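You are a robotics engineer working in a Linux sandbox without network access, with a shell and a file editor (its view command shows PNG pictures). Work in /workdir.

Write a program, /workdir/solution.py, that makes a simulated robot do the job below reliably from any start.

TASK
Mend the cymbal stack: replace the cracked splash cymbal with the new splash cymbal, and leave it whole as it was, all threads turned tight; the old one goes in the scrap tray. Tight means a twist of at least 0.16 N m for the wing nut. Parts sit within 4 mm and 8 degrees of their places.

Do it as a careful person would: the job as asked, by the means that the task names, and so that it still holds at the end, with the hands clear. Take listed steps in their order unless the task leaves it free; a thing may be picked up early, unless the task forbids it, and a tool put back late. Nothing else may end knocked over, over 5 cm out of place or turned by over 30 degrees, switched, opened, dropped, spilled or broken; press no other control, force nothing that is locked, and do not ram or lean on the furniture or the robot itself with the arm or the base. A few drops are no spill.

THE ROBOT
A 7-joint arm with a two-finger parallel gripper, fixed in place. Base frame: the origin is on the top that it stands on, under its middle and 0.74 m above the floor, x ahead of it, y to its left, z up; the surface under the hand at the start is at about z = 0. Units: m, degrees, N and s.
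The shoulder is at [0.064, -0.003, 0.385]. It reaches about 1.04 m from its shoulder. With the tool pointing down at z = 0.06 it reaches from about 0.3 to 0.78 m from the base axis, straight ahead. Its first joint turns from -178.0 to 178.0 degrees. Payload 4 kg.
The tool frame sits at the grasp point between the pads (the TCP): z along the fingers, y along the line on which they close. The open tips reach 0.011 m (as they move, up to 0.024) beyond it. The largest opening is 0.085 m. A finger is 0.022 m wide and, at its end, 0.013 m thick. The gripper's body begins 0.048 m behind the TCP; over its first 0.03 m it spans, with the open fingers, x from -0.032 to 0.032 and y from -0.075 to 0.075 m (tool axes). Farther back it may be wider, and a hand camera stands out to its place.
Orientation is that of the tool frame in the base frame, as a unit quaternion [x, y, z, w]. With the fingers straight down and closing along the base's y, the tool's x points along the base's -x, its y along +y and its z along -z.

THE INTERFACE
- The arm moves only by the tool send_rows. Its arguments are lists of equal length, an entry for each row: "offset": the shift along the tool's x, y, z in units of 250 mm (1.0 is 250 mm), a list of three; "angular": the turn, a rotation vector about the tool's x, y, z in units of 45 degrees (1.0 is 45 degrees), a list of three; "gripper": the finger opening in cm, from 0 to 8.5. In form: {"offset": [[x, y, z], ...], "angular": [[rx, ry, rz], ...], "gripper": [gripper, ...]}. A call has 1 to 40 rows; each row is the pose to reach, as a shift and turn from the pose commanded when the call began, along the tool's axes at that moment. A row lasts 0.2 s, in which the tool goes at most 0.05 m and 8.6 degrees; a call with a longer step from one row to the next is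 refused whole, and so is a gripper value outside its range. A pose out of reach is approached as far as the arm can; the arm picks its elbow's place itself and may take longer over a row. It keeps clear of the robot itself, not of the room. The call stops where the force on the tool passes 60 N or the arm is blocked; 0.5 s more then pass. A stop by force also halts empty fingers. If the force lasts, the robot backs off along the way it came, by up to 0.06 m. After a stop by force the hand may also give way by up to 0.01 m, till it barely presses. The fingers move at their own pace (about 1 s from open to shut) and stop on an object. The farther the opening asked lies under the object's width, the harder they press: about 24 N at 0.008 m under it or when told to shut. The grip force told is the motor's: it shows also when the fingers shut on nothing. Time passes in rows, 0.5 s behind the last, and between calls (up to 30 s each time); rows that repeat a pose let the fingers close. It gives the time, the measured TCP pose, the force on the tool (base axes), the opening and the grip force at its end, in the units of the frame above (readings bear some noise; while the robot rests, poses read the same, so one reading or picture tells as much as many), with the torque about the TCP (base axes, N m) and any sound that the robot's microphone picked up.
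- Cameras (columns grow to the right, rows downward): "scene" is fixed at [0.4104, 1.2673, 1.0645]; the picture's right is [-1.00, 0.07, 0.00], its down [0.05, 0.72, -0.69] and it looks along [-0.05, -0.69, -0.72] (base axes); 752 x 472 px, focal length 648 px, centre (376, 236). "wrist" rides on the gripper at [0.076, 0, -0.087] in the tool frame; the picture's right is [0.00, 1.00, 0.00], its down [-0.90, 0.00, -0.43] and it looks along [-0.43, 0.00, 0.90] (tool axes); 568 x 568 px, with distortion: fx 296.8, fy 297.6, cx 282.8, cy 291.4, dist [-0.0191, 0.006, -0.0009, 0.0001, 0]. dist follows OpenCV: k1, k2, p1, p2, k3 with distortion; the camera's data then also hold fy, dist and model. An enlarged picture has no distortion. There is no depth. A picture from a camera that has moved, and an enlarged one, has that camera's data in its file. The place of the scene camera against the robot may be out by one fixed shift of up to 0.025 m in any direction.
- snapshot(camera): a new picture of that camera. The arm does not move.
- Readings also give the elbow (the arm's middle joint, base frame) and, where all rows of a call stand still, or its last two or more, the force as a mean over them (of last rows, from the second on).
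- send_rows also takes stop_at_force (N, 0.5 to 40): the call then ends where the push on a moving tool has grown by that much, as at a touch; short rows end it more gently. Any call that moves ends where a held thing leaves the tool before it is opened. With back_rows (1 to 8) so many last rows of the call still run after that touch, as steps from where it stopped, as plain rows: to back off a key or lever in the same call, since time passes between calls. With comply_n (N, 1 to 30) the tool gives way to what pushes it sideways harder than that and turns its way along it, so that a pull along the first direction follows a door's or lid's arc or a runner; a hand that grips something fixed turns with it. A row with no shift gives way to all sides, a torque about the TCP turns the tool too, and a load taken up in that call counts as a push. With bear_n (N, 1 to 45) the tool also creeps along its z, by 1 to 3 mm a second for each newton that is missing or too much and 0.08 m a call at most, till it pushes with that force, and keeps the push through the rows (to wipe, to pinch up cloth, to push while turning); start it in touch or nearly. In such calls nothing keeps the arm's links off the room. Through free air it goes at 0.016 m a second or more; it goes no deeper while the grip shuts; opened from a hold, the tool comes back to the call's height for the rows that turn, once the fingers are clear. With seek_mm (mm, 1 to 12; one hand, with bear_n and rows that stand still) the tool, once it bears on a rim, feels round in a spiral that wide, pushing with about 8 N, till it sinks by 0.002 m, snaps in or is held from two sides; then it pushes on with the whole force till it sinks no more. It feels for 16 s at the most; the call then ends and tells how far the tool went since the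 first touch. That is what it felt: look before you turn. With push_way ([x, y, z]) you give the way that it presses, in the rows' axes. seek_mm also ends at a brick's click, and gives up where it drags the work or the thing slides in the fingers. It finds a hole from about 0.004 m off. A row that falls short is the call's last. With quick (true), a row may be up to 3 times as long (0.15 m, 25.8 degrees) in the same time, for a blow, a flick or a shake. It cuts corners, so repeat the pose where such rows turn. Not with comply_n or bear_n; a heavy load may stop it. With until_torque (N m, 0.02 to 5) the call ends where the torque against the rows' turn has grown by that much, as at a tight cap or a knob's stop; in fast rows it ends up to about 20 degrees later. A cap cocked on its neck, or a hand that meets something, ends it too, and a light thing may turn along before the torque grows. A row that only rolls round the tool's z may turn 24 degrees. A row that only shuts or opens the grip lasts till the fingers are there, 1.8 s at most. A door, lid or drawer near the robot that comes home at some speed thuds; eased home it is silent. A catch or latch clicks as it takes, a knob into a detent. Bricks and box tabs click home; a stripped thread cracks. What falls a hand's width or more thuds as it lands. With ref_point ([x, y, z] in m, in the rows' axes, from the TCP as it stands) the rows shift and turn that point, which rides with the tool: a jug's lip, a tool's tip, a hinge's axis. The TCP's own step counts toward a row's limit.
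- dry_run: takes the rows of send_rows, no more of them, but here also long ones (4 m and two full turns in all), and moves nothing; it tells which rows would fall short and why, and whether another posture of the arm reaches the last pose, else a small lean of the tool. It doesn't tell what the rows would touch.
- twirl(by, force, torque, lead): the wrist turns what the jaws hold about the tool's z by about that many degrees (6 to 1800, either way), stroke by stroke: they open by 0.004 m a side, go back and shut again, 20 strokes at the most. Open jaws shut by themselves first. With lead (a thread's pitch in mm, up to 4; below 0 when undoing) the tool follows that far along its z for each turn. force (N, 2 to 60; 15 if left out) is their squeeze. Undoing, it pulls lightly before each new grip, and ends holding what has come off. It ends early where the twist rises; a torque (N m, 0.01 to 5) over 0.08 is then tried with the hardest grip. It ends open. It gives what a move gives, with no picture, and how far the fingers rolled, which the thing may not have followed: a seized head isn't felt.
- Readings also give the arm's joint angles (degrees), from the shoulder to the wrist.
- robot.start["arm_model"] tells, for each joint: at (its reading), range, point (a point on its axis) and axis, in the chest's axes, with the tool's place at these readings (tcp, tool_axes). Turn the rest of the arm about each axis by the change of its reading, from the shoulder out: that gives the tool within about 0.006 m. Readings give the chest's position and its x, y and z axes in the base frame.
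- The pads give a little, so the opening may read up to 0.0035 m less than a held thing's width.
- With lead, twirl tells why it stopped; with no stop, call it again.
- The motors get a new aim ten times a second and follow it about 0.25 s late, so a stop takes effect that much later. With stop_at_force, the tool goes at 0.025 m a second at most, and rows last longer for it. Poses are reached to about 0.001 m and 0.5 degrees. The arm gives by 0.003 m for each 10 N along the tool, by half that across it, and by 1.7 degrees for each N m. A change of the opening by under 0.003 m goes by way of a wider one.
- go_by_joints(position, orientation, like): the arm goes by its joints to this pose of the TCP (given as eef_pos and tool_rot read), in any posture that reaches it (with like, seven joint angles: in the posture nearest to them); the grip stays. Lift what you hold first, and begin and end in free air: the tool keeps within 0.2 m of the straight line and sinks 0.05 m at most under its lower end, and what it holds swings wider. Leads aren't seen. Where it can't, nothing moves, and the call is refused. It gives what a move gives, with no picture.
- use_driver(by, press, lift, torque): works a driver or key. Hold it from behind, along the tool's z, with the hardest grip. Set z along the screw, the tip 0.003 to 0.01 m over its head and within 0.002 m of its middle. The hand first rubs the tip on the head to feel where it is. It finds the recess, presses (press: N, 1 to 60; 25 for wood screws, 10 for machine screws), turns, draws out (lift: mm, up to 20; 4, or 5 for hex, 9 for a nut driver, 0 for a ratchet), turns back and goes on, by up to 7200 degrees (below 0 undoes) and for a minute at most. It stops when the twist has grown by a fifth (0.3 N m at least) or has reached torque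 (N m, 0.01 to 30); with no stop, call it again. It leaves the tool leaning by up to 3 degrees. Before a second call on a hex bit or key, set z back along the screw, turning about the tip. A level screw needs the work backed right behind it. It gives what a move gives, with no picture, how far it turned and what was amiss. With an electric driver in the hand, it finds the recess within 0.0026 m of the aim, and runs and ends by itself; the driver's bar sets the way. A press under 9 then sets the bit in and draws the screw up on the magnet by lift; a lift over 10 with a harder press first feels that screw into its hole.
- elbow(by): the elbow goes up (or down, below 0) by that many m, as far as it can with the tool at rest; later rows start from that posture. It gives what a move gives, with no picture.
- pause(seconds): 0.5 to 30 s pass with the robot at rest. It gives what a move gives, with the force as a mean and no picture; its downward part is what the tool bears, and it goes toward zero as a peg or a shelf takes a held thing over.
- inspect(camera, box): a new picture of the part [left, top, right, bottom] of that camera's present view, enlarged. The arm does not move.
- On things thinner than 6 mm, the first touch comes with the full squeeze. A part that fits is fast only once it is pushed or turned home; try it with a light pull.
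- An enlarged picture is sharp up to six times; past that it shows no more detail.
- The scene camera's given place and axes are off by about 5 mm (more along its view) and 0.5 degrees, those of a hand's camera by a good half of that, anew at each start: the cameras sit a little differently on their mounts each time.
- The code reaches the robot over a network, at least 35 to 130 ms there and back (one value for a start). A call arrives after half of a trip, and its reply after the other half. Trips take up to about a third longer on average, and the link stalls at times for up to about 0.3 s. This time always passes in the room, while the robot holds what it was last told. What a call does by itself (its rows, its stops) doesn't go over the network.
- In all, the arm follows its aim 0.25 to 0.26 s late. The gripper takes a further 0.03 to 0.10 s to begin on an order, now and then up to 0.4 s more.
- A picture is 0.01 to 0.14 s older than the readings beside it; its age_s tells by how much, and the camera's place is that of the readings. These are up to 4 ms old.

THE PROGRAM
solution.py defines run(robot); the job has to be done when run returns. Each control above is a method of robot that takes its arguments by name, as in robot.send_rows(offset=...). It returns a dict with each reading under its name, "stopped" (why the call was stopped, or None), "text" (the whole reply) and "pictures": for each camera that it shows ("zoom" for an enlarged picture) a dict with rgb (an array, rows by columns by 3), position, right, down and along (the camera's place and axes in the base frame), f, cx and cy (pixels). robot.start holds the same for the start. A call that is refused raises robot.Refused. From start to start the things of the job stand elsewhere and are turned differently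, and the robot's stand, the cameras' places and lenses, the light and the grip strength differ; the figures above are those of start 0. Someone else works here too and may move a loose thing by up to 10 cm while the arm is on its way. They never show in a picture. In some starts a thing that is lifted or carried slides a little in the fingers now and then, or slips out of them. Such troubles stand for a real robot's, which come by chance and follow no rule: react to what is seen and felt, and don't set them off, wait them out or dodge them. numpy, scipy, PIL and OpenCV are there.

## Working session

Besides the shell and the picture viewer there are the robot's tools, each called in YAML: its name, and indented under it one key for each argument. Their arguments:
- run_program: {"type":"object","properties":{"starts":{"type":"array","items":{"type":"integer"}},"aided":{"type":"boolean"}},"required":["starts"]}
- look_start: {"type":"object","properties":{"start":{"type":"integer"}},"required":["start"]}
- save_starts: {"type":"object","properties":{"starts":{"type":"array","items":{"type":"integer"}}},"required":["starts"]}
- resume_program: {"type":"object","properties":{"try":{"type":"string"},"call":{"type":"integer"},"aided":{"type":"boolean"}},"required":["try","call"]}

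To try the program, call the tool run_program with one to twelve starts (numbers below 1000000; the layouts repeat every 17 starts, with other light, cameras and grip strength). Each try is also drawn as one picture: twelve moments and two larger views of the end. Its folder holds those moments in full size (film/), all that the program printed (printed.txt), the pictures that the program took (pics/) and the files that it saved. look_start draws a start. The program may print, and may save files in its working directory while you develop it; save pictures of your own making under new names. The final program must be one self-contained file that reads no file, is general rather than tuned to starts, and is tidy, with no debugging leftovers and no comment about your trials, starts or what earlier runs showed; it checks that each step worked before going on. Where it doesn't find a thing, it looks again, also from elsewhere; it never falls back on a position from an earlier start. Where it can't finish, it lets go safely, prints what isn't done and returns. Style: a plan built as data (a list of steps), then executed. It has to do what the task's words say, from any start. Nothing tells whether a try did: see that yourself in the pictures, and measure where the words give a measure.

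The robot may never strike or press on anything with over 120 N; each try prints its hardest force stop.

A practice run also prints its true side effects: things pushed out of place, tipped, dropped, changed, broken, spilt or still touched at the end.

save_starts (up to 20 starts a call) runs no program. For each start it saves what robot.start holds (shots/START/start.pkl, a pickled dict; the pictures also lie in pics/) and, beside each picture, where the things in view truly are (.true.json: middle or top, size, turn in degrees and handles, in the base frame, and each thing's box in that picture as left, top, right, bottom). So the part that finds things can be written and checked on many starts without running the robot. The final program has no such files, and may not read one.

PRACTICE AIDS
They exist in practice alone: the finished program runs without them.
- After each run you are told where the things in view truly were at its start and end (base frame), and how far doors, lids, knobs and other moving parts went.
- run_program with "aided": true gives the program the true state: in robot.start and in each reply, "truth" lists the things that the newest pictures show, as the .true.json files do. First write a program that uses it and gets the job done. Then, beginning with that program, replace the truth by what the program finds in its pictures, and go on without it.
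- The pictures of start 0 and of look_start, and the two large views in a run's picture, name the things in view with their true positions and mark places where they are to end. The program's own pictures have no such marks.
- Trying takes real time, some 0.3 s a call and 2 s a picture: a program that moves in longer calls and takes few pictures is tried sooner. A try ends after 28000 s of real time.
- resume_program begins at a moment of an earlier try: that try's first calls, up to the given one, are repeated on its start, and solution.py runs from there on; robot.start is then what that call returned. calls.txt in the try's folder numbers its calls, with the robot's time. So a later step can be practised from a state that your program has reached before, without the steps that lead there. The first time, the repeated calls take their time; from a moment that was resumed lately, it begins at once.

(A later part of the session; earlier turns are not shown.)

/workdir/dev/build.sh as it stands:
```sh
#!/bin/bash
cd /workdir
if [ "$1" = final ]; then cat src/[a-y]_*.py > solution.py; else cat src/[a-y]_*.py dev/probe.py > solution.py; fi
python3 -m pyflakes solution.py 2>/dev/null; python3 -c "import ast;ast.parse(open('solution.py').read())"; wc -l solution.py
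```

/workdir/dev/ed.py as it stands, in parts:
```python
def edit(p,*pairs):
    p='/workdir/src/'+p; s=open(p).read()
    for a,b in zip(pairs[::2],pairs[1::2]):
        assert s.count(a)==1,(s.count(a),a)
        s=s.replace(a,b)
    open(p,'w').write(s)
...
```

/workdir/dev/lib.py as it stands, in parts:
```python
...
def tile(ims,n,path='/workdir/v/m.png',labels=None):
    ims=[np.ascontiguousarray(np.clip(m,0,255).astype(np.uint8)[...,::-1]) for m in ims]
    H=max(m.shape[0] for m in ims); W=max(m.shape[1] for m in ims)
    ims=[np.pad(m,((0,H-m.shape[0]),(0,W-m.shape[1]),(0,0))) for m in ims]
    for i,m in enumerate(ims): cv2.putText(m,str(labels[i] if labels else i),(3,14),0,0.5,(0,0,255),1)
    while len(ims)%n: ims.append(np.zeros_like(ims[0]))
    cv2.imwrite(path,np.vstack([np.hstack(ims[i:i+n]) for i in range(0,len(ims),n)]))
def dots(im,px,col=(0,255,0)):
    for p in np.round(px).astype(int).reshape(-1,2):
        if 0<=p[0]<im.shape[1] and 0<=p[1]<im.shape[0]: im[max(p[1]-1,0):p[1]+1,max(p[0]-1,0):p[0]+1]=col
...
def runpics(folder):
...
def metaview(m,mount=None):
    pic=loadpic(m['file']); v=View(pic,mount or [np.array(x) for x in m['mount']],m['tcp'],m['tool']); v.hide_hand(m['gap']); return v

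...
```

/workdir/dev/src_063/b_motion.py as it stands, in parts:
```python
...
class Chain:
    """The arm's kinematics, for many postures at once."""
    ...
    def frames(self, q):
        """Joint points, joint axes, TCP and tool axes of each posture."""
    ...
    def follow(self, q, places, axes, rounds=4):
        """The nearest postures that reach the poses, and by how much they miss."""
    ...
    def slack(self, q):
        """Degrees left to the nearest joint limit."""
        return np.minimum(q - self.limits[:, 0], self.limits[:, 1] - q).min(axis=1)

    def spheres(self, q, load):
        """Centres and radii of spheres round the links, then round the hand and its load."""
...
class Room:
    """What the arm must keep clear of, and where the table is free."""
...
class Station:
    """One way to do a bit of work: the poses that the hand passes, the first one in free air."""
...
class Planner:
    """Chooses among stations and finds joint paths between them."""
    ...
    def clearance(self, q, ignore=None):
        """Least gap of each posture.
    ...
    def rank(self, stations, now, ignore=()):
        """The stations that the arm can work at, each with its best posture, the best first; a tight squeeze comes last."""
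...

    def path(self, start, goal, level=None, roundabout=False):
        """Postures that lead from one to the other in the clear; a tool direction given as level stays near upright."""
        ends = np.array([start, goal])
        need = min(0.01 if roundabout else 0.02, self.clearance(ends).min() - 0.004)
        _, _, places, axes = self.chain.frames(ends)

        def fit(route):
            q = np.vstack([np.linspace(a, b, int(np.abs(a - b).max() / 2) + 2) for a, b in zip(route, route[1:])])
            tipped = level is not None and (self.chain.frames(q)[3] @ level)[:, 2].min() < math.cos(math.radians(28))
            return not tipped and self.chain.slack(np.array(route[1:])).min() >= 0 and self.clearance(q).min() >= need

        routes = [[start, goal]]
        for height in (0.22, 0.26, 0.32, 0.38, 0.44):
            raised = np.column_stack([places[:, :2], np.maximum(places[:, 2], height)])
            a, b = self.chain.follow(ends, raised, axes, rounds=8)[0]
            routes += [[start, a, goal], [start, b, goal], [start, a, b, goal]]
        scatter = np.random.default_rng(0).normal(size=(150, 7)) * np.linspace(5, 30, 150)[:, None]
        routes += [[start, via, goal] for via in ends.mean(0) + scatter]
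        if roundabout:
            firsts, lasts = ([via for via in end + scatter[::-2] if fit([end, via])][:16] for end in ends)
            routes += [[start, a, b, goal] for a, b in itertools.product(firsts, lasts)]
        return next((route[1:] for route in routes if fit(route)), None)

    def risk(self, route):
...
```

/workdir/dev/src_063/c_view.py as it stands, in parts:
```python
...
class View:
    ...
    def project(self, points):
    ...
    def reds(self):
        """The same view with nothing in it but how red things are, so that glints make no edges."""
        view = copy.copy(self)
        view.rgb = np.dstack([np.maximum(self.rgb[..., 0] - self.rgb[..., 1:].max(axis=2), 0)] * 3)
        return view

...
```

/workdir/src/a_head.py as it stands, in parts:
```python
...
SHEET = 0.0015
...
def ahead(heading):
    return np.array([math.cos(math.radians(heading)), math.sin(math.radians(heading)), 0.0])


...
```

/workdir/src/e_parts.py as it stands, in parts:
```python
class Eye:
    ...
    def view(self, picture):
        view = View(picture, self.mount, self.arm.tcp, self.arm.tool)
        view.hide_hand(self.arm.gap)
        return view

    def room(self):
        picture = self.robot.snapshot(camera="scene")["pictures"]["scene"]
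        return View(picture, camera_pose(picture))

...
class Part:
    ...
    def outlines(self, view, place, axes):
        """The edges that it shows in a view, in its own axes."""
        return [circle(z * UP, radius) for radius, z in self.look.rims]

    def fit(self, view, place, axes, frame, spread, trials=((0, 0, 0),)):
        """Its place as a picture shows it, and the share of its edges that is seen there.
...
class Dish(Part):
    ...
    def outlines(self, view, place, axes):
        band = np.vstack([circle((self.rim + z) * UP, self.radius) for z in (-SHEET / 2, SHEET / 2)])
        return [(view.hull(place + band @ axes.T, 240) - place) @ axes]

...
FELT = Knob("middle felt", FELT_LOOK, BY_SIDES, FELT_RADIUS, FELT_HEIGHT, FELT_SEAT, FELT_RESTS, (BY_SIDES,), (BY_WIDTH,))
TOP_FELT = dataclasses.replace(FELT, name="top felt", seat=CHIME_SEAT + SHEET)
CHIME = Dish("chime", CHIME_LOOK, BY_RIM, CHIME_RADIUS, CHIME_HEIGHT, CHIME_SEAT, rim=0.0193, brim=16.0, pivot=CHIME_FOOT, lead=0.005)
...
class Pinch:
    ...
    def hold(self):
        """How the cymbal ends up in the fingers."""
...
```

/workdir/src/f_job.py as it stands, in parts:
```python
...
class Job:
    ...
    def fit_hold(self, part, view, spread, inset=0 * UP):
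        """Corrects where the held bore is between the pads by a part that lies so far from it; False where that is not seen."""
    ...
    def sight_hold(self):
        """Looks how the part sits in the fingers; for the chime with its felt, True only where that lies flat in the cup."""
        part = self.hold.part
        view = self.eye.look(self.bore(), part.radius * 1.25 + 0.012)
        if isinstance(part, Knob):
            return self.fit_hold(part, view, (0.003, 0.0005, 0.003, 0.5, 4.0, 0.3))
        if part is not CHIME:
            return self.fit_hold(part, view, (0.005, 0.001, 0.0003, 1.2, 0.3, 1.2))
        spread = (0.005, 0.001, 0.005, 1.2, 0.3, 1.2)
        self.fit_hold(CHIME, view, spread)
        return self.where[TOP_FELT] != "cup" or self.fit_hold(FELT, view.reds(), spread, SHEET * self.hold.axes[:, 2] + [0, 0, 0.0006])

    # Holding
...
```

```bash
cd /workdir && python3 - <<'EOF'
import sys; sys.path.insert(0,'dev')
from ed import *
edit('b_motion.py','''        routes = [[start, goal]]
        for height''','''        routes = [[start, goal]] if self.room.wall is not None else [self.beeline(start, goal), [start, goal]]
        for height''','''    def path(self, start, goal''','''    def beeline(self, start, goal):
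        """A route on which the hand keeps to the straight line, for as long as it is not known what is beside that."""
        q = np.linspace(start, goal, int(np.abs(goal - start)[:4].max() / 25) + 2)
        _, _, places, axes = self.chain.frames(q)
        return list(self.chain.follow(q, np.linspace(places[0], places[-1], len(q)), axes, rounds=8)[0])

    def path(self, start, goal''')
EOF
cat > dev/t64.py <<'EOF'
import sys; sys.path.insert(0,'/workdir/dev')
from lib import *
import re
for f in sorted(glob.glob('/workdir/runs/0[56][0-9]_start*')):
    if not os.path.exists(f+'/states.pkl') or not os.path.exists(f+'/gos.pkl'): continue
    s=int(f.split('start')[1]); S=pickle.load(open(f+'/states.pkl','rb'))
    if 'start' not in S: continue
    st=S['start']; pl=Planner(Chain(st),Room())
    M=json.load(open(f+'/meta.json')); T=[t for m in M for t in m['truth'] if t['name']=='cymbal stand']
    if not T: continue
    rod=np.array(T[0]['centre']); yaw=T[0]['yaw']; g=pickle.load(open(f+'/gos.pkl','rb'))[0]
    if g['wall'] is not None: continue
    best=pl.rank([Station(p,cost=c) for p,c in g['stations']],g['joints'])[0]
    out=[]
    for route in ([best.posture],pl.path(g['joints'],best.posture)):
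        qs=[g['joints']]+route
        q=np.vstack([np.linspace(a,b,20) for a,b in zip(qs,qs[1:])]); c,r,n=pl.chain.spheres(q,np.zeros((0,4)))
        v=(c-rod)@ahead(yaw+90)+r; out+=[v.max()-v[0].max(),(c[:,n:,2]-r[n:]).min()]
    if v[0].max()>0.3: print(s%17,s,np.round(qs[0]).astype(int).tolist(),'v0 %.2f'%v[0].max(),np.round(out,3),len(route),np.abs(np.diff(qs,axis=0)).max().round())
EOF
python3 dev/t64.py
```

```text
15 100 [-142, -42, -97, 70, -43, 100, -146] v0 0.41 [0.   0.41 0.05 0.41] 2 141.0
0 102 [-7, 30, -43, 70, 20, 88, 147] v0 0.36 [0.   0.4  0.   0.41] 3 21.0
7 109 [-84, 20, 7, 78, -2, 83, -90] v0 0.37 [0.   0.41 0.   0.41] 2 18.0
12 114 [-34, 22, -59, 86, 18, 83, 155] v0 0.33 [0.  0.4 0.  0.4] 3 26.0
10 129 [91, 27, -36, 71, 16, 86, 54] v0 0.36 [0.   0.41 0.   0.41] 2 14.0
11 130 [-95, 21, 4, 76, -2, 83, -81] v0 0.38 [0.  0.4 0.  0.4] 2 21.0
15 134 [-135, -37, -83, 89, -37, 95, -130] v0 0.39 [0.   0.41 0.07 0.41] 2 137.0
14 150 [-14, 34, -56, 70, 27, 90, 143] v0 0.37 [0.   0.39 0.   0.4 ] 3 22.0
2 155 [-12, 29, -50, 74, 21, 86, 145] v0 0.35 [0.  0.4 0.  0.4] 3 20.0
4 157 [-10, 31, -49, 70, 23, 88, 144] v0 0.36 [0.   0.4  0.   0.41] 3 20.0
4 174 [128, -41, 80, 91, 41, 96, 133] v0 0.39 [0.   0.41 0.   0.41] 4 31.0
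```

```bash
cd /workdir && cat > dev/t65.py <<'EOF'
import sys; sys.path.insert(0,'/workdir/dev')
from lib import *
M=runpics('/workdir/runs/'+sys.argv[1]); ims=[]
for i in map(int,sys.argv[2].split(',')):
    m=M[i]; v=metaview(m); tool=m['tool']; bore=np.array(m['hold'][1]); axes=np.array(m['hold'][2]); im=v.rgb.copy()
    P=m['tcp']+tool@bore; A=tool@axes; spread=(0.005, 0.001, 0.005, 1.2, 0.3, 1.2); trials=[(x, 0, z) for x in (0, -0.005, 0.005, -0.01, 0.01) for z in (0, spread[2])]
    tc=np.array(m['T']['cup chime'][0]['centre'])-0.010*A[:,2]; tf=np.array(max(m['T']['cymbal felt'],key=lambda t:t['centre'][2])['centre'])-0.006*A[:,2]
    s1,sh1=CHIME.fit(v,P,A,tool,spread,trials); s2,sh2=FELT.fit(v.reds(),P+SHEET*A[:,2],A,tool,spread,trials)
    print(i,'true chime',tool.T@(tc-P)*1e3,'fit',tool.T@(s1-P)*1e3,round(sh1,2),'| true felt',tool.T@(tf-P)*1e3,'fit',tool.T@(s2-P)*1e3,round(sh2,2))
    for e in FELT.outlines(v,P,A): dots(im,v.project(s2+e@A.T),(0,255,0)); dots(im,v.project(tf+e@A.T)[::2],(0,0,255))
    for e in CHIME.outlines(v,s1,A): dots(im,v.project(s1+e@A.T),(255,255,0))
    ims.append(im)
tile(ims,3)
EOF
python3 dev/t65.py 067_start152 25,26,27
```

```text
25 true chime [-0.32  0.5   2.42] fit [-1.61  0.    6.02] 0.94 | true felt [ 0.02 -1.8   3.18] fit [-0.28 -1.38  3.01] 1.0
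26 true chime [ 0.37  0.37 -2.84] fit [0.33 0.03 2.02] 1.0 | true felt [ 0.72 -1.93 -2.07] fit [ 0.13 -1.89 -0.1 ] 1.0
27 true chime [ 0.41  0.63 -3.08] fit [0.19 0.1  2.12] 1.0 | true felt [ 0.76 -1.67 -2.32] fit [ 0.41 -1.79 -0.73] 1.0
```

View /workdir/v/m.png

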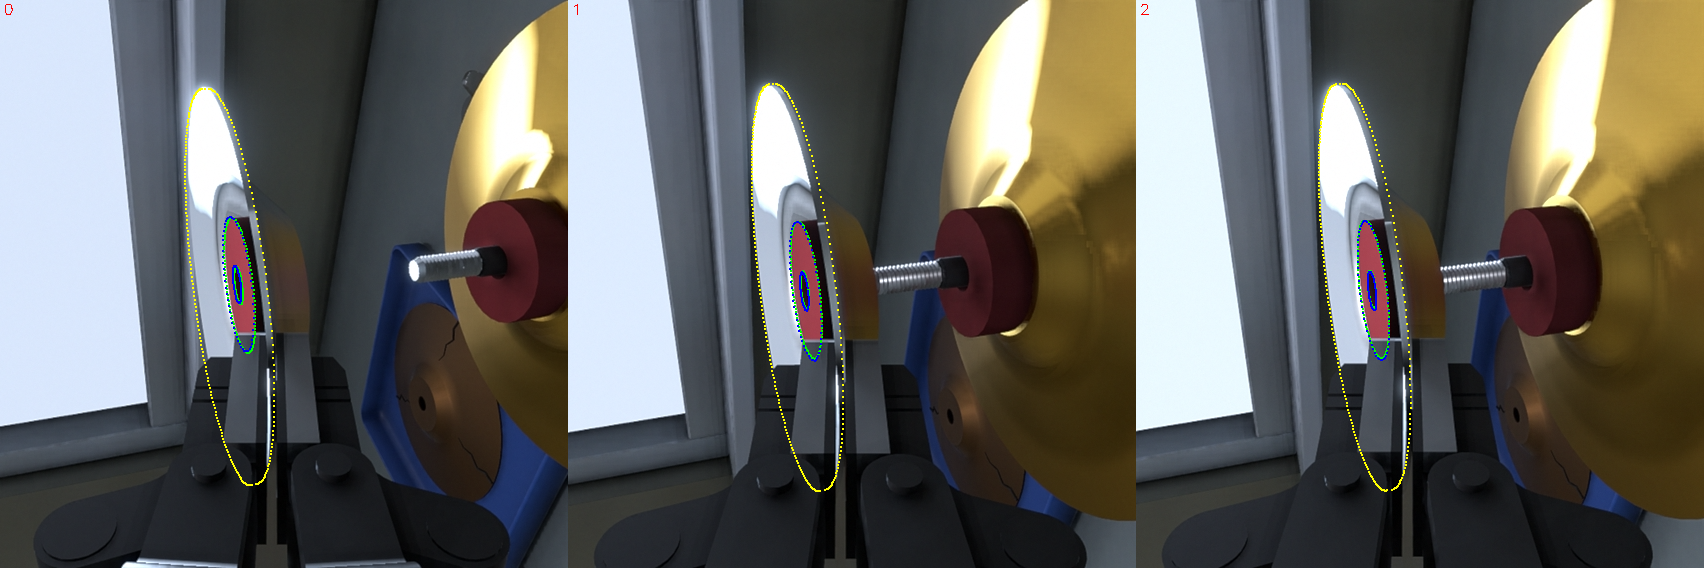

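```bash
cd /workdir && cat > dev/t66.py <<'EOF'
import sys,os; os.environ['OMP_NUM_THREADS']=os.environ['OPENBLAS_NUM_THREADS']='1'; sys.path.insert(0,'/workdir/dev')
from lib import *
from multiprocessing import Pool
def one(f):
    try: M=runpics(f)
    except Exception as e: return []
    out=[]; last=-9
    for i,m in enumerate(M):
        if not (m['who'].endswith('thread>sh>sight_hold>look') and m['hold'] and m['hold'][0]=='chime' and 'cup chime' in m['T'] and 'cymbal felt' in m['T']): continue
        if M[i-1]['who'].endswith('sight_hold>look'): continue
        v=metaview(m); tool=m['tool']; bore=np.array(m['hold'][1]); axes=np.array(m['hold'][2]); P=m['tcp']+tool@bore; A=tool@axes
        tc=np.array(m['T']['cup chime'][0]['centre'])-0.010*A[:,2]; tf=np.array(max(m['T']['cymbal felt'],key=lambda t:t['centre'][2])['centre'])-0.0075*A[:,2]
        if np.linalg.norm(tc-tf)>0.006: continue
        ins=SHEET*A[:,2]+tool@[0,0,0.0006]; red=v.reds()
        def fit(part,P,z,trz=True):
            spread=(0.005,0.001,z,1.2,0.3,1.2); trials=[(x,0,k) for x in (0,-0.005,0.005,-0.01,0.01) for k in (0,z)]
            i_=ins*(part is FELT); s,sh=part.fit(red if part is FELT else v,P+i_,A,tool,spread,trials)
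            return P+tool@(tool.T@(s-i_-P)*[1,0,1]) if sh>0.77 else P
        a=fit(CHIME,P,0.005); cur=fit(FELT,a,0.005); b=fit(FELT,P,0.005); c=fit(FELT,fit(CHIME,P,0.001),0.005); d=fit(FELT,fit(CHIME,P,0.002),0.003)
        t=(tc+tf)/2
        out.append((f[-14:],np.array([tool.T@(x-t) for x in (P,a,cur,b,c,d)])[:,[0,2]]*1e3))
    return out
fs=[f for f in sorted(glob.glob('/workdir/runs/0[4-6]*_start*')) if os.path.exists(f+'/meta.json')]
with Pool(2) as p: R=sum(p.map(one,fs),[])
A=np.array([r[1] for r in R]); print(len(A))
for k,n in enumerate(('prior','chime','current','felt only','chime z1+felt','z2+z3')): 
    e=np.linalg.norm(A[:,k],axis=1); print(n,'mean',A[:,k].mean(0),'sd',A[:,k].std(0),'90%%: %.1f max %.1f'%(np.percentile(e,90),e.max()),(e>2).sum())
for r in R:
    if np.linalg.norm(r[1],axis=1)[[0,2,3,4]].max()>2.5: print(r[0],np.round(r[1],1).tolist())
EOF
time python3 dev/t66.py
```

```text
77
prior mean [-0.05 -1.98] sd [0.88 1.16] 90%: 3.7 max 6.1 35
chime mean [-0.83  0.01] sd [0.47 1.45] 90%: 2.7 max 6.1 15
current mean [-0.65  0.68] sd [0.42 0.91] 90%: 1.9 max 3.8 6
felt only mean [-0.29 -0.2 ] sd [0.37 0.78] 90%: 1.3 max 3.7 2
chime z1+felt mean [-0.34 -0.05] sd [0.41 0.82] 90%: 1.3 max 3.6 2
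z2+z3 mean [-0.17 -0.43] sd [0.41 0.94] 90%: 1.6 max 3.5 6
ns/046_start75 [[-0.6, -2.6], [-0.6, -2.6], [-0.4, 0.2], [-0.4, 0.2], [-0.4, 0.2], [0.1, -0.8]]
ns/046_start78 [[1.1, -4.9], [-0.3, -2.9], [-0.8, -1.0], [-0.5, -1.9], [-0.7, -1.3], [-0.1, -2.7]]
ns/046_start79 [[0.5, -1.5], [-0.8, 3.0], [-1.0, 3.4], [0.1, 0.6], [0.1, 0.7], [-0.1, 1.1]]
ns/046_start82 [[0.4, -2.5], [-0.8, -0.9], [-0.3, 0.2], [0.4, -1.0], [-0.0, -0.4], [0.3, -1.1]]
ns/050_start77 [[-2.0, -3.1], [-1.4, -0.2], [-0.8, 1.2], [-0.2, -0.1], [-0.4, 0.5], [0.3, -1.1]]
ns/050_start77 [[-0.4, -2.7], [-1.6, 0.1], [-0.6, 0.9], [-0.3, -0.1], [-0.1, -0.3], [0.2, -1.0]]
ns/050_start77 [[-0.9, -5.5], [-0.9, -1.4], [-0.3, 0.5], [0.4, -1.2], [0.2, -0.8], [0.7, -2.2]]
ns/051_start77 [[0.1, -0.9], [-1.5, 1.8], [-1.4, 2.5], [-1.0, 1.4], [-0.7, 1.0], [-0.4, 0.4]]
ns/055_start88 [[-0.5, -3.7], [-1.0, -0.8], [-1.0, -0.8], [-0.5, -3.7], [-0.9, -3.5], [-1.0, -3.0]]
ns/055_start89 [[-0.0, -1.8], [-1.5, 4.0], [-1.5, 3.5], [-0.2, 0.6], [-0.2, 0.6], [-0.5, 1.1]]
ns/055_start91 [[-2.6, -3.6], [-1.1, -0.1], [-0.8, 1.7], [-0.3, 0.4], [-0.5, 1.0], [-0.4, 0.7]]
ns/055_start94 [[-0.7, -6.1], [-0.9, -2.7], [-0.9, -0.6], [-0.4, -1.8], [-0.4, -1.7], [0.5, -3.5]]
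s/060_start101 [[-1.4, -2.7], [-1.4, -0.8], [-0.8, 0.7], [-0.3, -0.4], [-0.2, -0.5], [0.0, -1.1]]
s/060_start102 [[0.6, -2.4], [-0.8, 0.3], [-0.6, 0.9], [-0.3, 0.2], [-0.0, -0.3], [0.3, -0.9]]
s/060_start105 [[-0.1, -2.7], [-1.4, -0.8], [-1.1, 0.8], [-0.8, 0.2], [-0.5, -0.2], [-0.5, -0.5]]
s/062_start115 [[-0.2, -2.6], [-0.5, -0.1], [-0.8, 0.8], [-0.5, -0.1], [-0.5, -0.1], [-0.2, -0.8]]
s/062_start118 [[-2.0, -5.8], [-2.0, -5.8], [0.4, -0.9], [0.4, -0.9], [0.4, -0.9], [0.4, -0.9]]
s/062_start120 [[1.1, -2.9], [-0.9, 0.7], [-0.8, 0.7], [-0.2, -0.6], [0.3, -1.6], [0.5, -1.9]]
s/063_start124 [[-0.7, -2.5], [-1.2, -2.1], [-0.3, -0.5], [-0.2, -0.7], [-0.2, -0.7], [-0.7, 0.4]]
s/063_start125 [[-0.4, -1.1], [-1.7, 2.4], [-1.1, 1.3], [-0.0, -1.4], [-1.7, 3.0], [-1.1, 1.3]]
s/063_start127 [[1.0, -1.4], [-0.8, 2.8], [-1.1, 3.0], [0.2, -0.3], [-0.1, 0.3], [-0.2, 0.7]]
s/063_start128 [[-0.9, -2.7], [-0.8, -0.4], [-0.6, 0.6], [0.1, -0.8], [-0.3, -0.1], [-0.1, -0.8]]
s/063_start133 [[1.4, -2.6], [-1.1, -1.2], [-1.3, 0.2], [-1.0, -0.4], [-1.2, -0.1], [-0.4, -1.5]]
s/063_start134 [[-0.5, -3.0], [-0.7, -1.6], [-0.3, -0.4], [-0.1, -0.9], [-0.1, -0.9], [0.2, -1.5]]
s/067_start152 [[0.1, -3.0], [-1.5, 3.0], [-1.3, 2.7], [-0.2, 0.0], [-0.3, 0.2], [-0.4, 0.4]]
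s/067_start154 [[0.3, -3.6], [-0.6, -1.9], [-0.6, -0.6], [-0.3, -1.4], [-0.3, -1.2], [0.0, -2.0]]
s/067_start155 [[-2.4, -3.8], [-0.3, -2.4], [-0.3, -1.3], [0.1, -2.1], [-0.3, -1.3], [0.2, -2.4]]
real	2m56.827s
user	5m21.440s
sys	0m0.797s
```

```bash
cd /workdir && python3 - <<'EOF'
import sys; sys.path.insert(0,'dev')
from ed import *
edit('f_job.py','''        spread = (0.005, 0.001, 0.005, 1.2, 0.3, 1.2)
        self.fit_hold(CHIME, view, spread)
        return self.where[TOP_FELT] != "cup" or self.fit_hold(FELT, view.reds(), spread, SHEET * self.hold.axes[:, 2] + [0, 0, 0.0006])
''','''        spread, empty = (0.005, 0.001, 0.005, 1.2, 0.3, 1.2), self.where[TOP_FELT] != "cup"
        felt = FELT, view.reds(), spread, SHEET * self.hold.axes[:, 2] + [0, 0, 0.0006]
        if not empty and self.fit_hold(*felt):
            return True
        self.fit_hold(CHIME, view, spread)
        return empty or self.fit_hold(*felt)
''')
EOF
cat > dev/t67.py <<'EOF'
import sys; sys.path.insert(0,'/workdir/dev')
from lib import *
for f in ('060_start100','063_start134','067_start174','060_start103'):
    f='/workdir/runs/'+f
    st=pickle.load(open(f+'/states.pkl','rb'))['start']; pl=Planner(Chain(st),Room()); g=pickle.load(open(f+'/gos.pkl','rb'))[0]
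    best=pl.rank([Station(p,cost=c) for p,c in g['stations']],g['joints'])[0]
    r=np.array(pl.beeline(g['joints'],best.posture)); print(np.c_[r.round(),pl.clearance(r)*1e3,pl.chain.slack(r),pl.chain.frames(r)[2]*1e3].astype(int))
print(pl.chain.limits.T)
EOF
python3 dev/t67.py
```

```text
[[-142  -42  -97   70  -43  100 -146  108   17  542   21  431]
 [-123  -38  -88   84  -40   86 -131   63   31  517   56  432]
 [-106  -31  -84   95  -37   72 -121   10   44  492   91  434]
 [ -91  -20  -84  103  -30   61 -116  -30   42  467  126  435]
 [ -59    2  -79  105   -3   52 -134   70   39  442  161  437]
 [ -23    1  -45  104  -10   56 -118   70   41  417  197  438]
 [   2    4  -27   99   -9   64 -111   79   46  392  232  440]
 [  25    9  -13   92   -5   73 -105   80   43  367  267  441]
 [  47   14    0   83    0   83  -97   67   34  342  302  443]]
[[-135  -37  -83   89  -37   95 -130   86   21  443  -43  431]
 [-116  -32  -77   97  -35   84 -121   36   32  431    0  432]
 [ -96  -25  -72  103  -30   74 -116  -14   41  419   44  434]
 [ -73  -14  -67  107  -23   65 -117  -39   38  407   88  435]
 [ -45   -6  -53  107  -15   62 -117   17   38  395  132  437]
 [ -18   -1  -37  104  -11   64 -114   58   41  383  175  438]
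 [   5    4  -24   98   -8   69 -110   78   46  371  219  440]
 [  27    9  -12   91   -4   76 -104   79   41  359  263  441]
 [  47   15    0   82    0   83  -97   68   34  347  307  443]]
[[128 -41  80  91  41  96 133 176  21 448  24 430]
 [118 -23  75 105  32  70 115 141  39 430 113 433]
 [ 88   0  49 105  15  59 111  67  40 413 202 437]
 [ 67  11  21  90   9  69  99  41  47 395 291 440]
 [ 50  26   0  67   0  88  87  73  29 378 380 443]]
[[ 116  -40   76   96   39   94  140  173   22  421  -25  430]
 [  96  -33   72  103   36   82  130  158   35  412  -74  432]
 [  74  -22   69  107   30   70  125  121   37  404 -122  434]
 [  46   -9   60  108   19   62  127   81   37  395 -170  436]
 [  16    0   42  104   13   62  123   71   40  386 -219  437]
 [  -9    7   26   96    9   68  116   88   49  378 -267  439]
 [ -31   14   12   85    5   76  108  113   40  369 -316  441]
 [ -51   22    0   72    0   86   97  140   30  361 -364  443]]
[[-175. -126. -175.    2. -175. -117. -175.]
 [ 175.  126.  175.  145.  175.  117.  175.]]
```

```bash
cd /workdir && python3 - <<'EOF'
import sys; sys.path.insert(0,'dev')
from ed import *
edit('b_motion.py','''        routes = [[start, goal]] if self.room.wall is not None else [self.beeline(start, goal), [start, goal]]
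''','''        routes = [[start, goal]]
''','''    def beeline(self, start, goal):
        """A route on which the hand keeps to the straight line, for as long as it is not known what is beside that."""
        q = np.linspace(start, goal, int(np.abs(goal - start)[:4].max() / 25) + 2)
''','''    def beeline(self, route):
        """The route bent so that the hand keeps to the straight line, for as long as it is not known what is beside that."""
        q = np.vstack([route[0]] + [np.linspace(a, b, int(np.abs(a - b)[:4].max() / 25) + 2)[1:] for a, b in zip(route, route[1:])])
''','''        return next((route[1:] for route in routes if fit(route)), None)
''','''        if self.room.wall is None:
            routes = itertools.chain(map(self.beeline, routes), routes)
        return next((route[1:] for route in routes if fit(route)), None)
''')
EOF
time python3 dev/t64.py; sed -i 's/r=np.array(pl.beeline(g\[.joints.\],best.posture))/r=np.array(pl.path(g["joints"],best.posture))/' dev/t67.py; python3 dev/t67.py | head -22
```

```text
15 100 [-142, -42, -97, 70, -43, 100, -146] v0 0.41 [0.   0.41 0.   0.41] 9 77.0
0 102 [-7, 30, -43, 70, 20, 88, 147] v0 0.36 [0.   0.4  0.   0.41] 3 21.0
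7 109 [-84, 20, 7, 78, -2, 83, -90] v0 0.37 [0.   0.41 0.   0.41] 2 18.0
12 114 [-34, 22, -59, 86, 18, 83, 155] v0 0.33 [0.  0.4 0.  0.4] 3 26.0
10 129 [91, 27, -36, 71, 16, 86, 54] v0 0.36 [0.   0.41 0.   0.41] 2 14.0
11 130 [-95, 21, 4, 76, -2, 83, -81] v0 0.38 [0.  0.4 0.  0.4] 2 21.0
15 134 [-135, -37, -83, 89, -37, 95, -130] v0 0.39 [0.   0.41 0.   0.4 ] 8 70.0
14 150 [-14, 34, -56, 70, 27, 90, 143] v0 0.37 [0.   0.39 0.   0.4 ] 3 22.0
2 155 [-12, 29, -50, 74, 21, 86, 145] v0 0.35 [0.  0.4 0.  0.4] 3 20.0
4 157 [-10, 31, -49, 70, 23, 88, 144] v0 0.36 [0.   0.4  0.   0.41] 3 20.0
4 174 [128, -41, 80, 91, 41, 96, 133] v0 0.39 [0.   0.41 0.   0.41] 4 31.0
[[-129  -37  -91   83  -44   89 -126   75   27  520   52  432]
 [-121  -29  -92   93  -45   82 -109   45   35  498   83  433]
 [-126  -18 -107   97  -41   76  -96   44   40  475  114  435]
 [ -49   20  -65   96  -11   64 -115  133   48  453  146  436]
 [ -32   14  -47   96  -17   68 -104  110   48  431  177  437]
 [ -13   12  -33   94  -17   72 -101  100   45  409  208  439]
 [   6   12  -21   90  -13   76 -100   92   41  386  240  440]
 [  26   13  -11   87   -7   80  -99   83   37  364  271  441]
 [  47   14    0   83    0   83  -97   67   34  342  302  443]]
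[[-122  -26  -84   97  -35   86 -120   45   31  431    0  432]
 [-126  -12 -104   99  -29   79 -114   42   37  419   44  434]
 [ -56   17  -64   97  -10   75 -129  121   41  407   88  435]
 [ -35   24  -49   89  -13   86 -118  141   30  395  132  437]
 [ -16   19  -37   87  -12   87 -112  122   29  383  175  438]
 [   4   17  -25   85   -9   87 -107  104   29  371  219  440]
 [  26   16  -13   83   -5   86 -102   87   31  359  263  441]
 [  47   15    0   82    0   83  -97   68   34  347  307  443]]
[[118 -23  75 105  32  70 115 141  39 430 113 433]
 [ 88   0  49 105  15  59 111  67  40 413 202 437]
 [ 67  11  21  90   9  69  99  41  47 395 291 440]
 [ 50  26   0  67   0  88  87  73  29 378 380 443]]
[[  96  -33   72  103   36   82  130  158   35  412  -74  432]
real	0m10.290s
user	0m10.184s
sys	0m0.256s
```

```bash
cd /workdir && python3 - <<'EOF'
import glob,re,numpy as np
for f in sorted(glob.glob('runs/0[4-6]*_start*/trace.txt')):
    for l in open(f):
        m=re.search(r' F\[(.*?)\]',l)
        if m and np.linalg.norm(eval(m[1]))>11 and f[5:8]>='055': print(f[5:-10],l[:170].strip())
EOF
dev/build.sh; echo "PLAN = PLAN[:3]" >> solution.py
```

```text
060_start100 4 10 attempt>survey>look_down>go>go [468.8, -126.5, 599.3] h157 F[-39.3, 11.1, 6.9] T-0.94 g86.3/1 q[-101, 7, -77, 77, -14, 79, -83] dq10
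063_start134 4 6 attempt>find_stack>look_down>go>go [427.8, -161.1, 520.0] h163 F[-39.1, 14.3, 12.5] T-0.5 g87.0/4 q[-97, 10, -68, 86, -9, 78, -74] dq9
066_start123 69 458  [135.5, 350.1, 97.1] h-44 F[0.7, -0.6, 11.4] T-0.01 g6.4/28
2049 solution.py
```

run_program:
  starts: [134,100,174,128]
  aided: true

```text
start 134: the program ran to its end; ended at 43 s after 23 calls; force stops 0; side effects: none; picture: runs/068_start134/film.png
truly, at the start (base frame, m): cymbal stand middle [0.361, 0.318, 0.075], turned -135.0 degrees; new splash cymbal middle [0.213, 0.187, 0.074], turned -115.0 degrees; cup chime middle [0.361, 0.318, 0.131], turned -135.0 degrees; cymbal felt middle [0.361, 0.318, 0.129], turned -135.0 degrees; wing nut middle [0.361, 0.318, 0.147], turned -135.0 degrees; cracked splash cymbal middle [0.361, 0.318, 0.101], turned -135.0 degrees; scrap tray top [0.622, 0.406, 0.004], turned -135.0 degrees; cymbal leaflet middle [0.373, -0.018, 0.133], turned -136.0 degrees
truly, at the end (base frame, m): cymbal stand middle [0.361, 0.318, 0.075], turned -135.0 degrees; new splash cymbal middle [0.213, 0.187, 0.074], turned -115.0 degrees; cup chime middle [0.361, 0.318, 0.131], turned -135.0 degrees; cymbal felt middle [0.361, 0.318, 0.129], turned -135.0 degrees; wing nut middle [0.361, 0.318, 0.147], turned -135.0 degrees; cracked splash cymbal middle [0.361, 0.318, 0.101], turned -135.0 degrees; scrap tray top [0.622, 0.406, 0.004], turned -135.0 degrees; cymbal holder middle [0.213, 0.187, 0.046], turned -115.0 degrees; scrap tray middle [0.622, 0.406, 0.013], turned -135.0 degrees; cymbal leaflet middle [0.373, -0.018, 0.133], turned -136.0 degrees
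Done.

start 100: the program ran to its end; ended at 46 s after 24 calls; force stops 0; side effects: none; picture: runs/068_start100/film.png
truly, at the start (base frame, m): cymbal stand middle [0.361, 0.318, 0.075], turned -135.0 degrees; new splash cymbal middle [0.213, 0.187, 0.074], turned -115.0 degrees; cup chime middle [0.361, 0.318, 0.131], turned -135.0 degrees; cymbal felt middle [0.361, 0.318, 0.129], turned -135.0 degrees; wing nut middle [0.361, 0.318, 0.147], turned -135.0 degrees; cracked splash cymbal middle [0.361, 0.318, 0.101], turned -135.0 degrees; scrap tray top [0.622, 0.406, 0.004], turned -135.0 degrees; cymbal leaflet middle [0.373, -0.018, 0.133], turned -136.0 degrees
truly, at the end (base frame, m): cymbal stand middle [0.361, 0.318, 0.075], turned -135.0 degrees; new splash cymbal middle [0.213, 0.187, 0.074], turned -115.0 degrees; cup chime middle [0.361, 0.318, 0.131], turned -135.0 degrees; cymbal felt middle [0.361, 0.318, 0.129], turned -135.0 degrees; wing nut middle [0.361, 0.318, 0.147], turned -135.0 degrees; cracked splash cymbal middle [0.361, 0.318, 0.101], turned -135.0 degrees; scrap tray top [0.622, 0.406, 0.004], turned -135.0 degrees; cymbal holder middle [0.213, 0.187, 0.046], turned -115.0 degrees; scrap tray middle [0.622, 0.406, 0.013], turned -135.0 degrees; cymbal leaflet middle [0.373, -0.018, 0.133], turned -136.0 degrees
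Done.

start 174: the program ran to its end; ended at 35 s after 18 calls; force stops 0; side effects: none; picture: runs/068_start174/film.png
truly, at the start (base frame, m): cymbal stand middle [0.361, 0.389, 0.075], turned -135.0 degrees; new splash cymbal middle [0.185, 0.302, 0.074], turned -139.0 degrees; cymbal felt middle [0.361, 0.389, 0.115], turned -135.0 degrees; cup chime middle [0.361, 0.389, 0.131], turned -135.0 degrees; cymbal felt middle [0.361, 0.389, 0.129], turned -135.0 degrees; wing nut middle [0.361, 0.389, 0.147], turned -135.0 degrees; cracked splash cymbal middle [0.361, 0.389, 0.101], turned -135.0 degrees; scrap tray top [0.631, 0.48, 0.004], turned -135.0 degrees; cymbal leaflet middle [0.373, 0.043, 0.133], turned -131.0 degrees
truly, at the end (base frame, m): cymbal stand middle [0.361, 0.389, 0.075], turned -135.0 degrees; new splash cymbal middle [0.185, 0.302, 0.074], turned -139.0 degrees; cymbal felt middle [0.361, 0.389, 0.115], turned -135.0 degrees; cup chime middle [0.361, 0.389, 0.131], turned -135.0 degrees; cymbal felt middle [0.361, 0.389, 0.129], turned -135.0 degrees; wing nut middle [0.361, 0.389, 0.147], turned -135.0 degrees; cracked splash cymbal middle [0.361, 0.389, 0.101], turned -135.0 degrees; scrap tray top [0.631, 0.48, 0.004], turned -135.0 degrees; cymbal holder middle [0.185, 0.302, 0.046], turned -139.0 degrees; scrap tray middle [0.631, 0.48, 0.013], turned -135.0 degrees; cymbal leaflet middle [0.373, 0.043, 0.133], turned -131.0 degrees
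Done.

start 128: the program ran to its end; ended at 30 s after 15 calls; force stops 0; side effects: none; picture: runs/068_start128/film.png
truly, at the start (base frame, m): cymbal stand middle [0.361, 0.389, 0.075], turned -135.0 degrees; new splash cymbal middle [0.191, 0.284, 0.074], turned -157.0 degrees; cup chime middle [0.361, 0.389, 0.131], turned -135.0 degrees; cymbal felt middle [0.361, 0.389, 0.129], turned -135.0 degrees; wing nut middle [0.361, 0.389, 0.147], turned -135.0 degrees; cracked splash cymbal middle [0.361, 0.389, 0.101], turned -135.0 degrees; scrap tray top [0.636, 0.474, 0.004], turned -125.0 degrees; cymbal holder middle [0.191, 0.284, 0.046], turned -157.0 degrees; cymbal leaflet middle [0.359, 0.076, 0.133], turned -132.0 degrees
truly, at the end (base frame, m): cymbal stand middle [0.361, 0.389, 0.075], turned -135.0 degrees; new splash cymbal middle [0.191, 0.284, 0.074], turned -157.0 degrees; cup chime middle [0.361, 0.389, 0.131], turned -135.0 degrees; cymbal felt middle [0.361, 0.389, 0.129], turned -135.0 degrees; wing nut middle [0.361, 0.389, 0.147], turned -135.0 degrees; cracked splash cymbal middle [0.361, 0.389, 0.101], turned -135.0 degrees; scrap tray top [0.636, 0.474, 0.004], turned -125.0 degrees; cymbal holder middle [0.191, 0.284, 0.046], turned -157.0 degrees; cymbal leaflet middle [0.359, 0.076, 0.133], turned -132.0 degrees; scrap tray middle [0.636, 0.474, 0.013], turned -125.0 degrees
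Done.
```

```bash
cd /workdir && ls runs | tail -8 && tail -5 solution.py && cat dev/build.sh && wc -l src/*.py
```

```text
067_start157
067_start162
067_start174
067_start179
068_start100
068_start128
068_start134
068_start174
            test(job, spy)
        else: _run(spy)
    except Exception: print(_tb.format_exc()[-900:]); spy.f.write(_tb.format_exc())
    spy.f.close()
PLAN = PLAN[:3]
#!/bin/bash
cd /workdir
if [ "$1" = final ]; then cat src/[a-y]_*.py > solution.py; else cat src/[a-y]_*.py dev/probe.py > solution.py; fi
python3 -m pyflakes solution.py 2>/dev/null; python3 -c "import ast;ast.parse(open('solution.py').read())"; wc -l solution.py
  105 src/a_head.py
  371 src/b_motion.py
  182 src/c_view.py
  228 src/d_find.py
  227 src/e_parts.py
  836 src/f_job.py
 1949 total
```

```bash
cd /workdir && for r in runs/068_start*; do echo $r; python3 - <<EOF
import re
mx=0
for l in open("$r/trace.txt"):
    pass
print(l[:300])
EOF
done; head -20 runs/068_start134/trace.txt | cut -c1-220
```

```text
runs/068_start100
   spot r54 [361.3, 316.2, 12.0] 0.43 0.0

runs/068_start128
   spot r54 [356.1, 397.6, 12.0] 0.57 0.0

runs/068_start134
   spot r54 [359.6, 316.7, 12.0] 0.49 0.0

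runs/068_start174
   spot r54 [364.0, 390.2, 12.0] 0.41 0.0

1 0 attempt>find_stack>lookouts>room [443.6, -43.3, 416.6] h90 F[-0.4, -0.3, 0.1] T0.01 g84.9/0 PIC0 new[213, 187, 74]/0 chime[361, 318, 131]/0 felt[361, 318, 129]/0 nut[361, 318, 147]/0 cracked[361, 318, 101]/0 
   spot r54 [439.6, 10.7, 0.0] 0.25 0.0
   spot r54 [355.6, 298.7, 0.0] 0.62 0.0
2 2 attempt>find_stack>move [443.6, -43.1, 430.6] h90 F[0.2, -0.8, -1.0] T0.0 g84.9/0 
3 4 attempt>find_stack>look_down>go>go [431.7, 1.0, 431.7] h110 F[0.2, -0.3, -0.5] T0.0 g84.9/0 q[-123, -28, -83, 97, -36, 87, -118] dq2 
4 6 attempt>find_stack>look_down>go>go [419.8, 44.9, 434.0] h129 F[-0.3, 0.5, -0.6] T-0.01 g84.9/0 q[-123, -15, -97, 99, -32, 82, -111] dq6 
5 8 attempt>find_stack>look_down>go>go [399.6, 65.5, 474.2] h139 F[0.0, -1.0, -1.0] T-0.01 g84.9/0 q[-86, 1, -77, 98, -21, 78, -120] dq7 
6 10 attempt>find_stack>look_down>go>go [407.9, 88.7, 435.6] h148 F[0.6, -0.2, 0.3] T0.03 g84.9/0 q[-57, 18, -65, 96, -9, 75, -130] dq1 
7 12 attempt>find_stack>look_down>go>go [396.3, 132.6, 437.1] h168 F[0.1, 0.6, 0.3] T0.0 g84.9/0 q[-33, 23, -45, 89, -15, 86, -117] dq3 
8 14 attempt>find_stack>look_down>go>go [383.2, 176.6, 438.9] h179 F[-0.4, 0.7, 0.1] T0.02 g84.9/0 q[-16, 19, -37, 87, -12, 87, -112] dq0 
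9 16 attempt>find_stack>look_down>go>go [371.9, 220.2, 439.8] h-168 F[0.4, 0.0, 0.1] T-0.01 g84.9/0 q[4, 17, -26, 84, -9, 87, -108] dq0 
10 17 attempt>find_stack>look_down>go>go [359.7, 263.5, 441.2] h-155 F[0.6, -0.7, -0.3] T-0.01 g84.9/0 q[24, 16, -14, 83, -5, 86, -103] dq2 
11 19 attempt>find_stack>look_down>go>go [347.7, 308.2, 443.3] h-140 F[-0.2, 0.8, -0.3] T0.01 g84.9/0 q[45, 15, -2, 82, 0, 83, -97] dq2 
   go cost 0.6 of 10 cpu 0.7
12 19 attempt>find_stack>look_down>look [347.7, 308.2, 443.3] h-140 F[-0.2, 0.8, -0.3] T0.01 g84.9/0 PIC1 new[213, 187, 74]/0 chime[361, 318, 131]/0 felt[361, 318, 129]/0 nut[361, 318, 147]/0 cracked[361, 318, 101]/0 
   spot r54 [359.6, 318.7, 0.0] 0.96 0.0
13 29 attempt>find_stack>look_down>go>go [368.1, 309.9, 443.0] h40 F[-1.0, -1.0, 0.7] T-0.01 g84.9/0 q[45, 17, 0, 79, 0, 84, 85] dq0 
   go cost 0.6 of 5 cpu 0.1
14 29 attempt>find_stack>look_down>look [368.1, 309.9, 443.0] h40 F[-1.0, -1.0, 0.7] T-0.01 g84.9/0 PIC2 new[213, 187, 74]/0 chime[361, 318, 131]/0 felt[361, 318, 129]/0 nut[361, 318, 147]/0 cracked[361, 318, 101]/0 
   spot r76 [213.6, 186.7, 80.5] 0.92 0.0
```

```bash
cd /workdir && python3 - <<'EOF'
import re,glob,ast,math
for r in sorted(glob.glob('runs/068_start*')):
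    mx=0
    for l in open(r+'/trace.txt'):
        m=re.search(r' F(\[[^\]]*\])',l)
        if m:
            f=ast.literal_eval(m.group(1)); mx=max(mx,math.sqrt(sum(x*x for x in f)))
    print(r,round(mx,1))
EOF
dev/build.sh final; tail -5 solution.py; cp solution.py dev/final_069.py
```

```text
runs/068_start100 1.6
runs/068_start128 1.6
runs/068_start134 1.9
runs/068_start174 1.3
1949 solution.py
            undone += [later[0] for later in PLAN[number + 1:]]
            for way_out in RETREAT:
                job.attempt(*way_out)
            break
    print("Not done: " + "; ".join(undone) if undone else "Done.")
```

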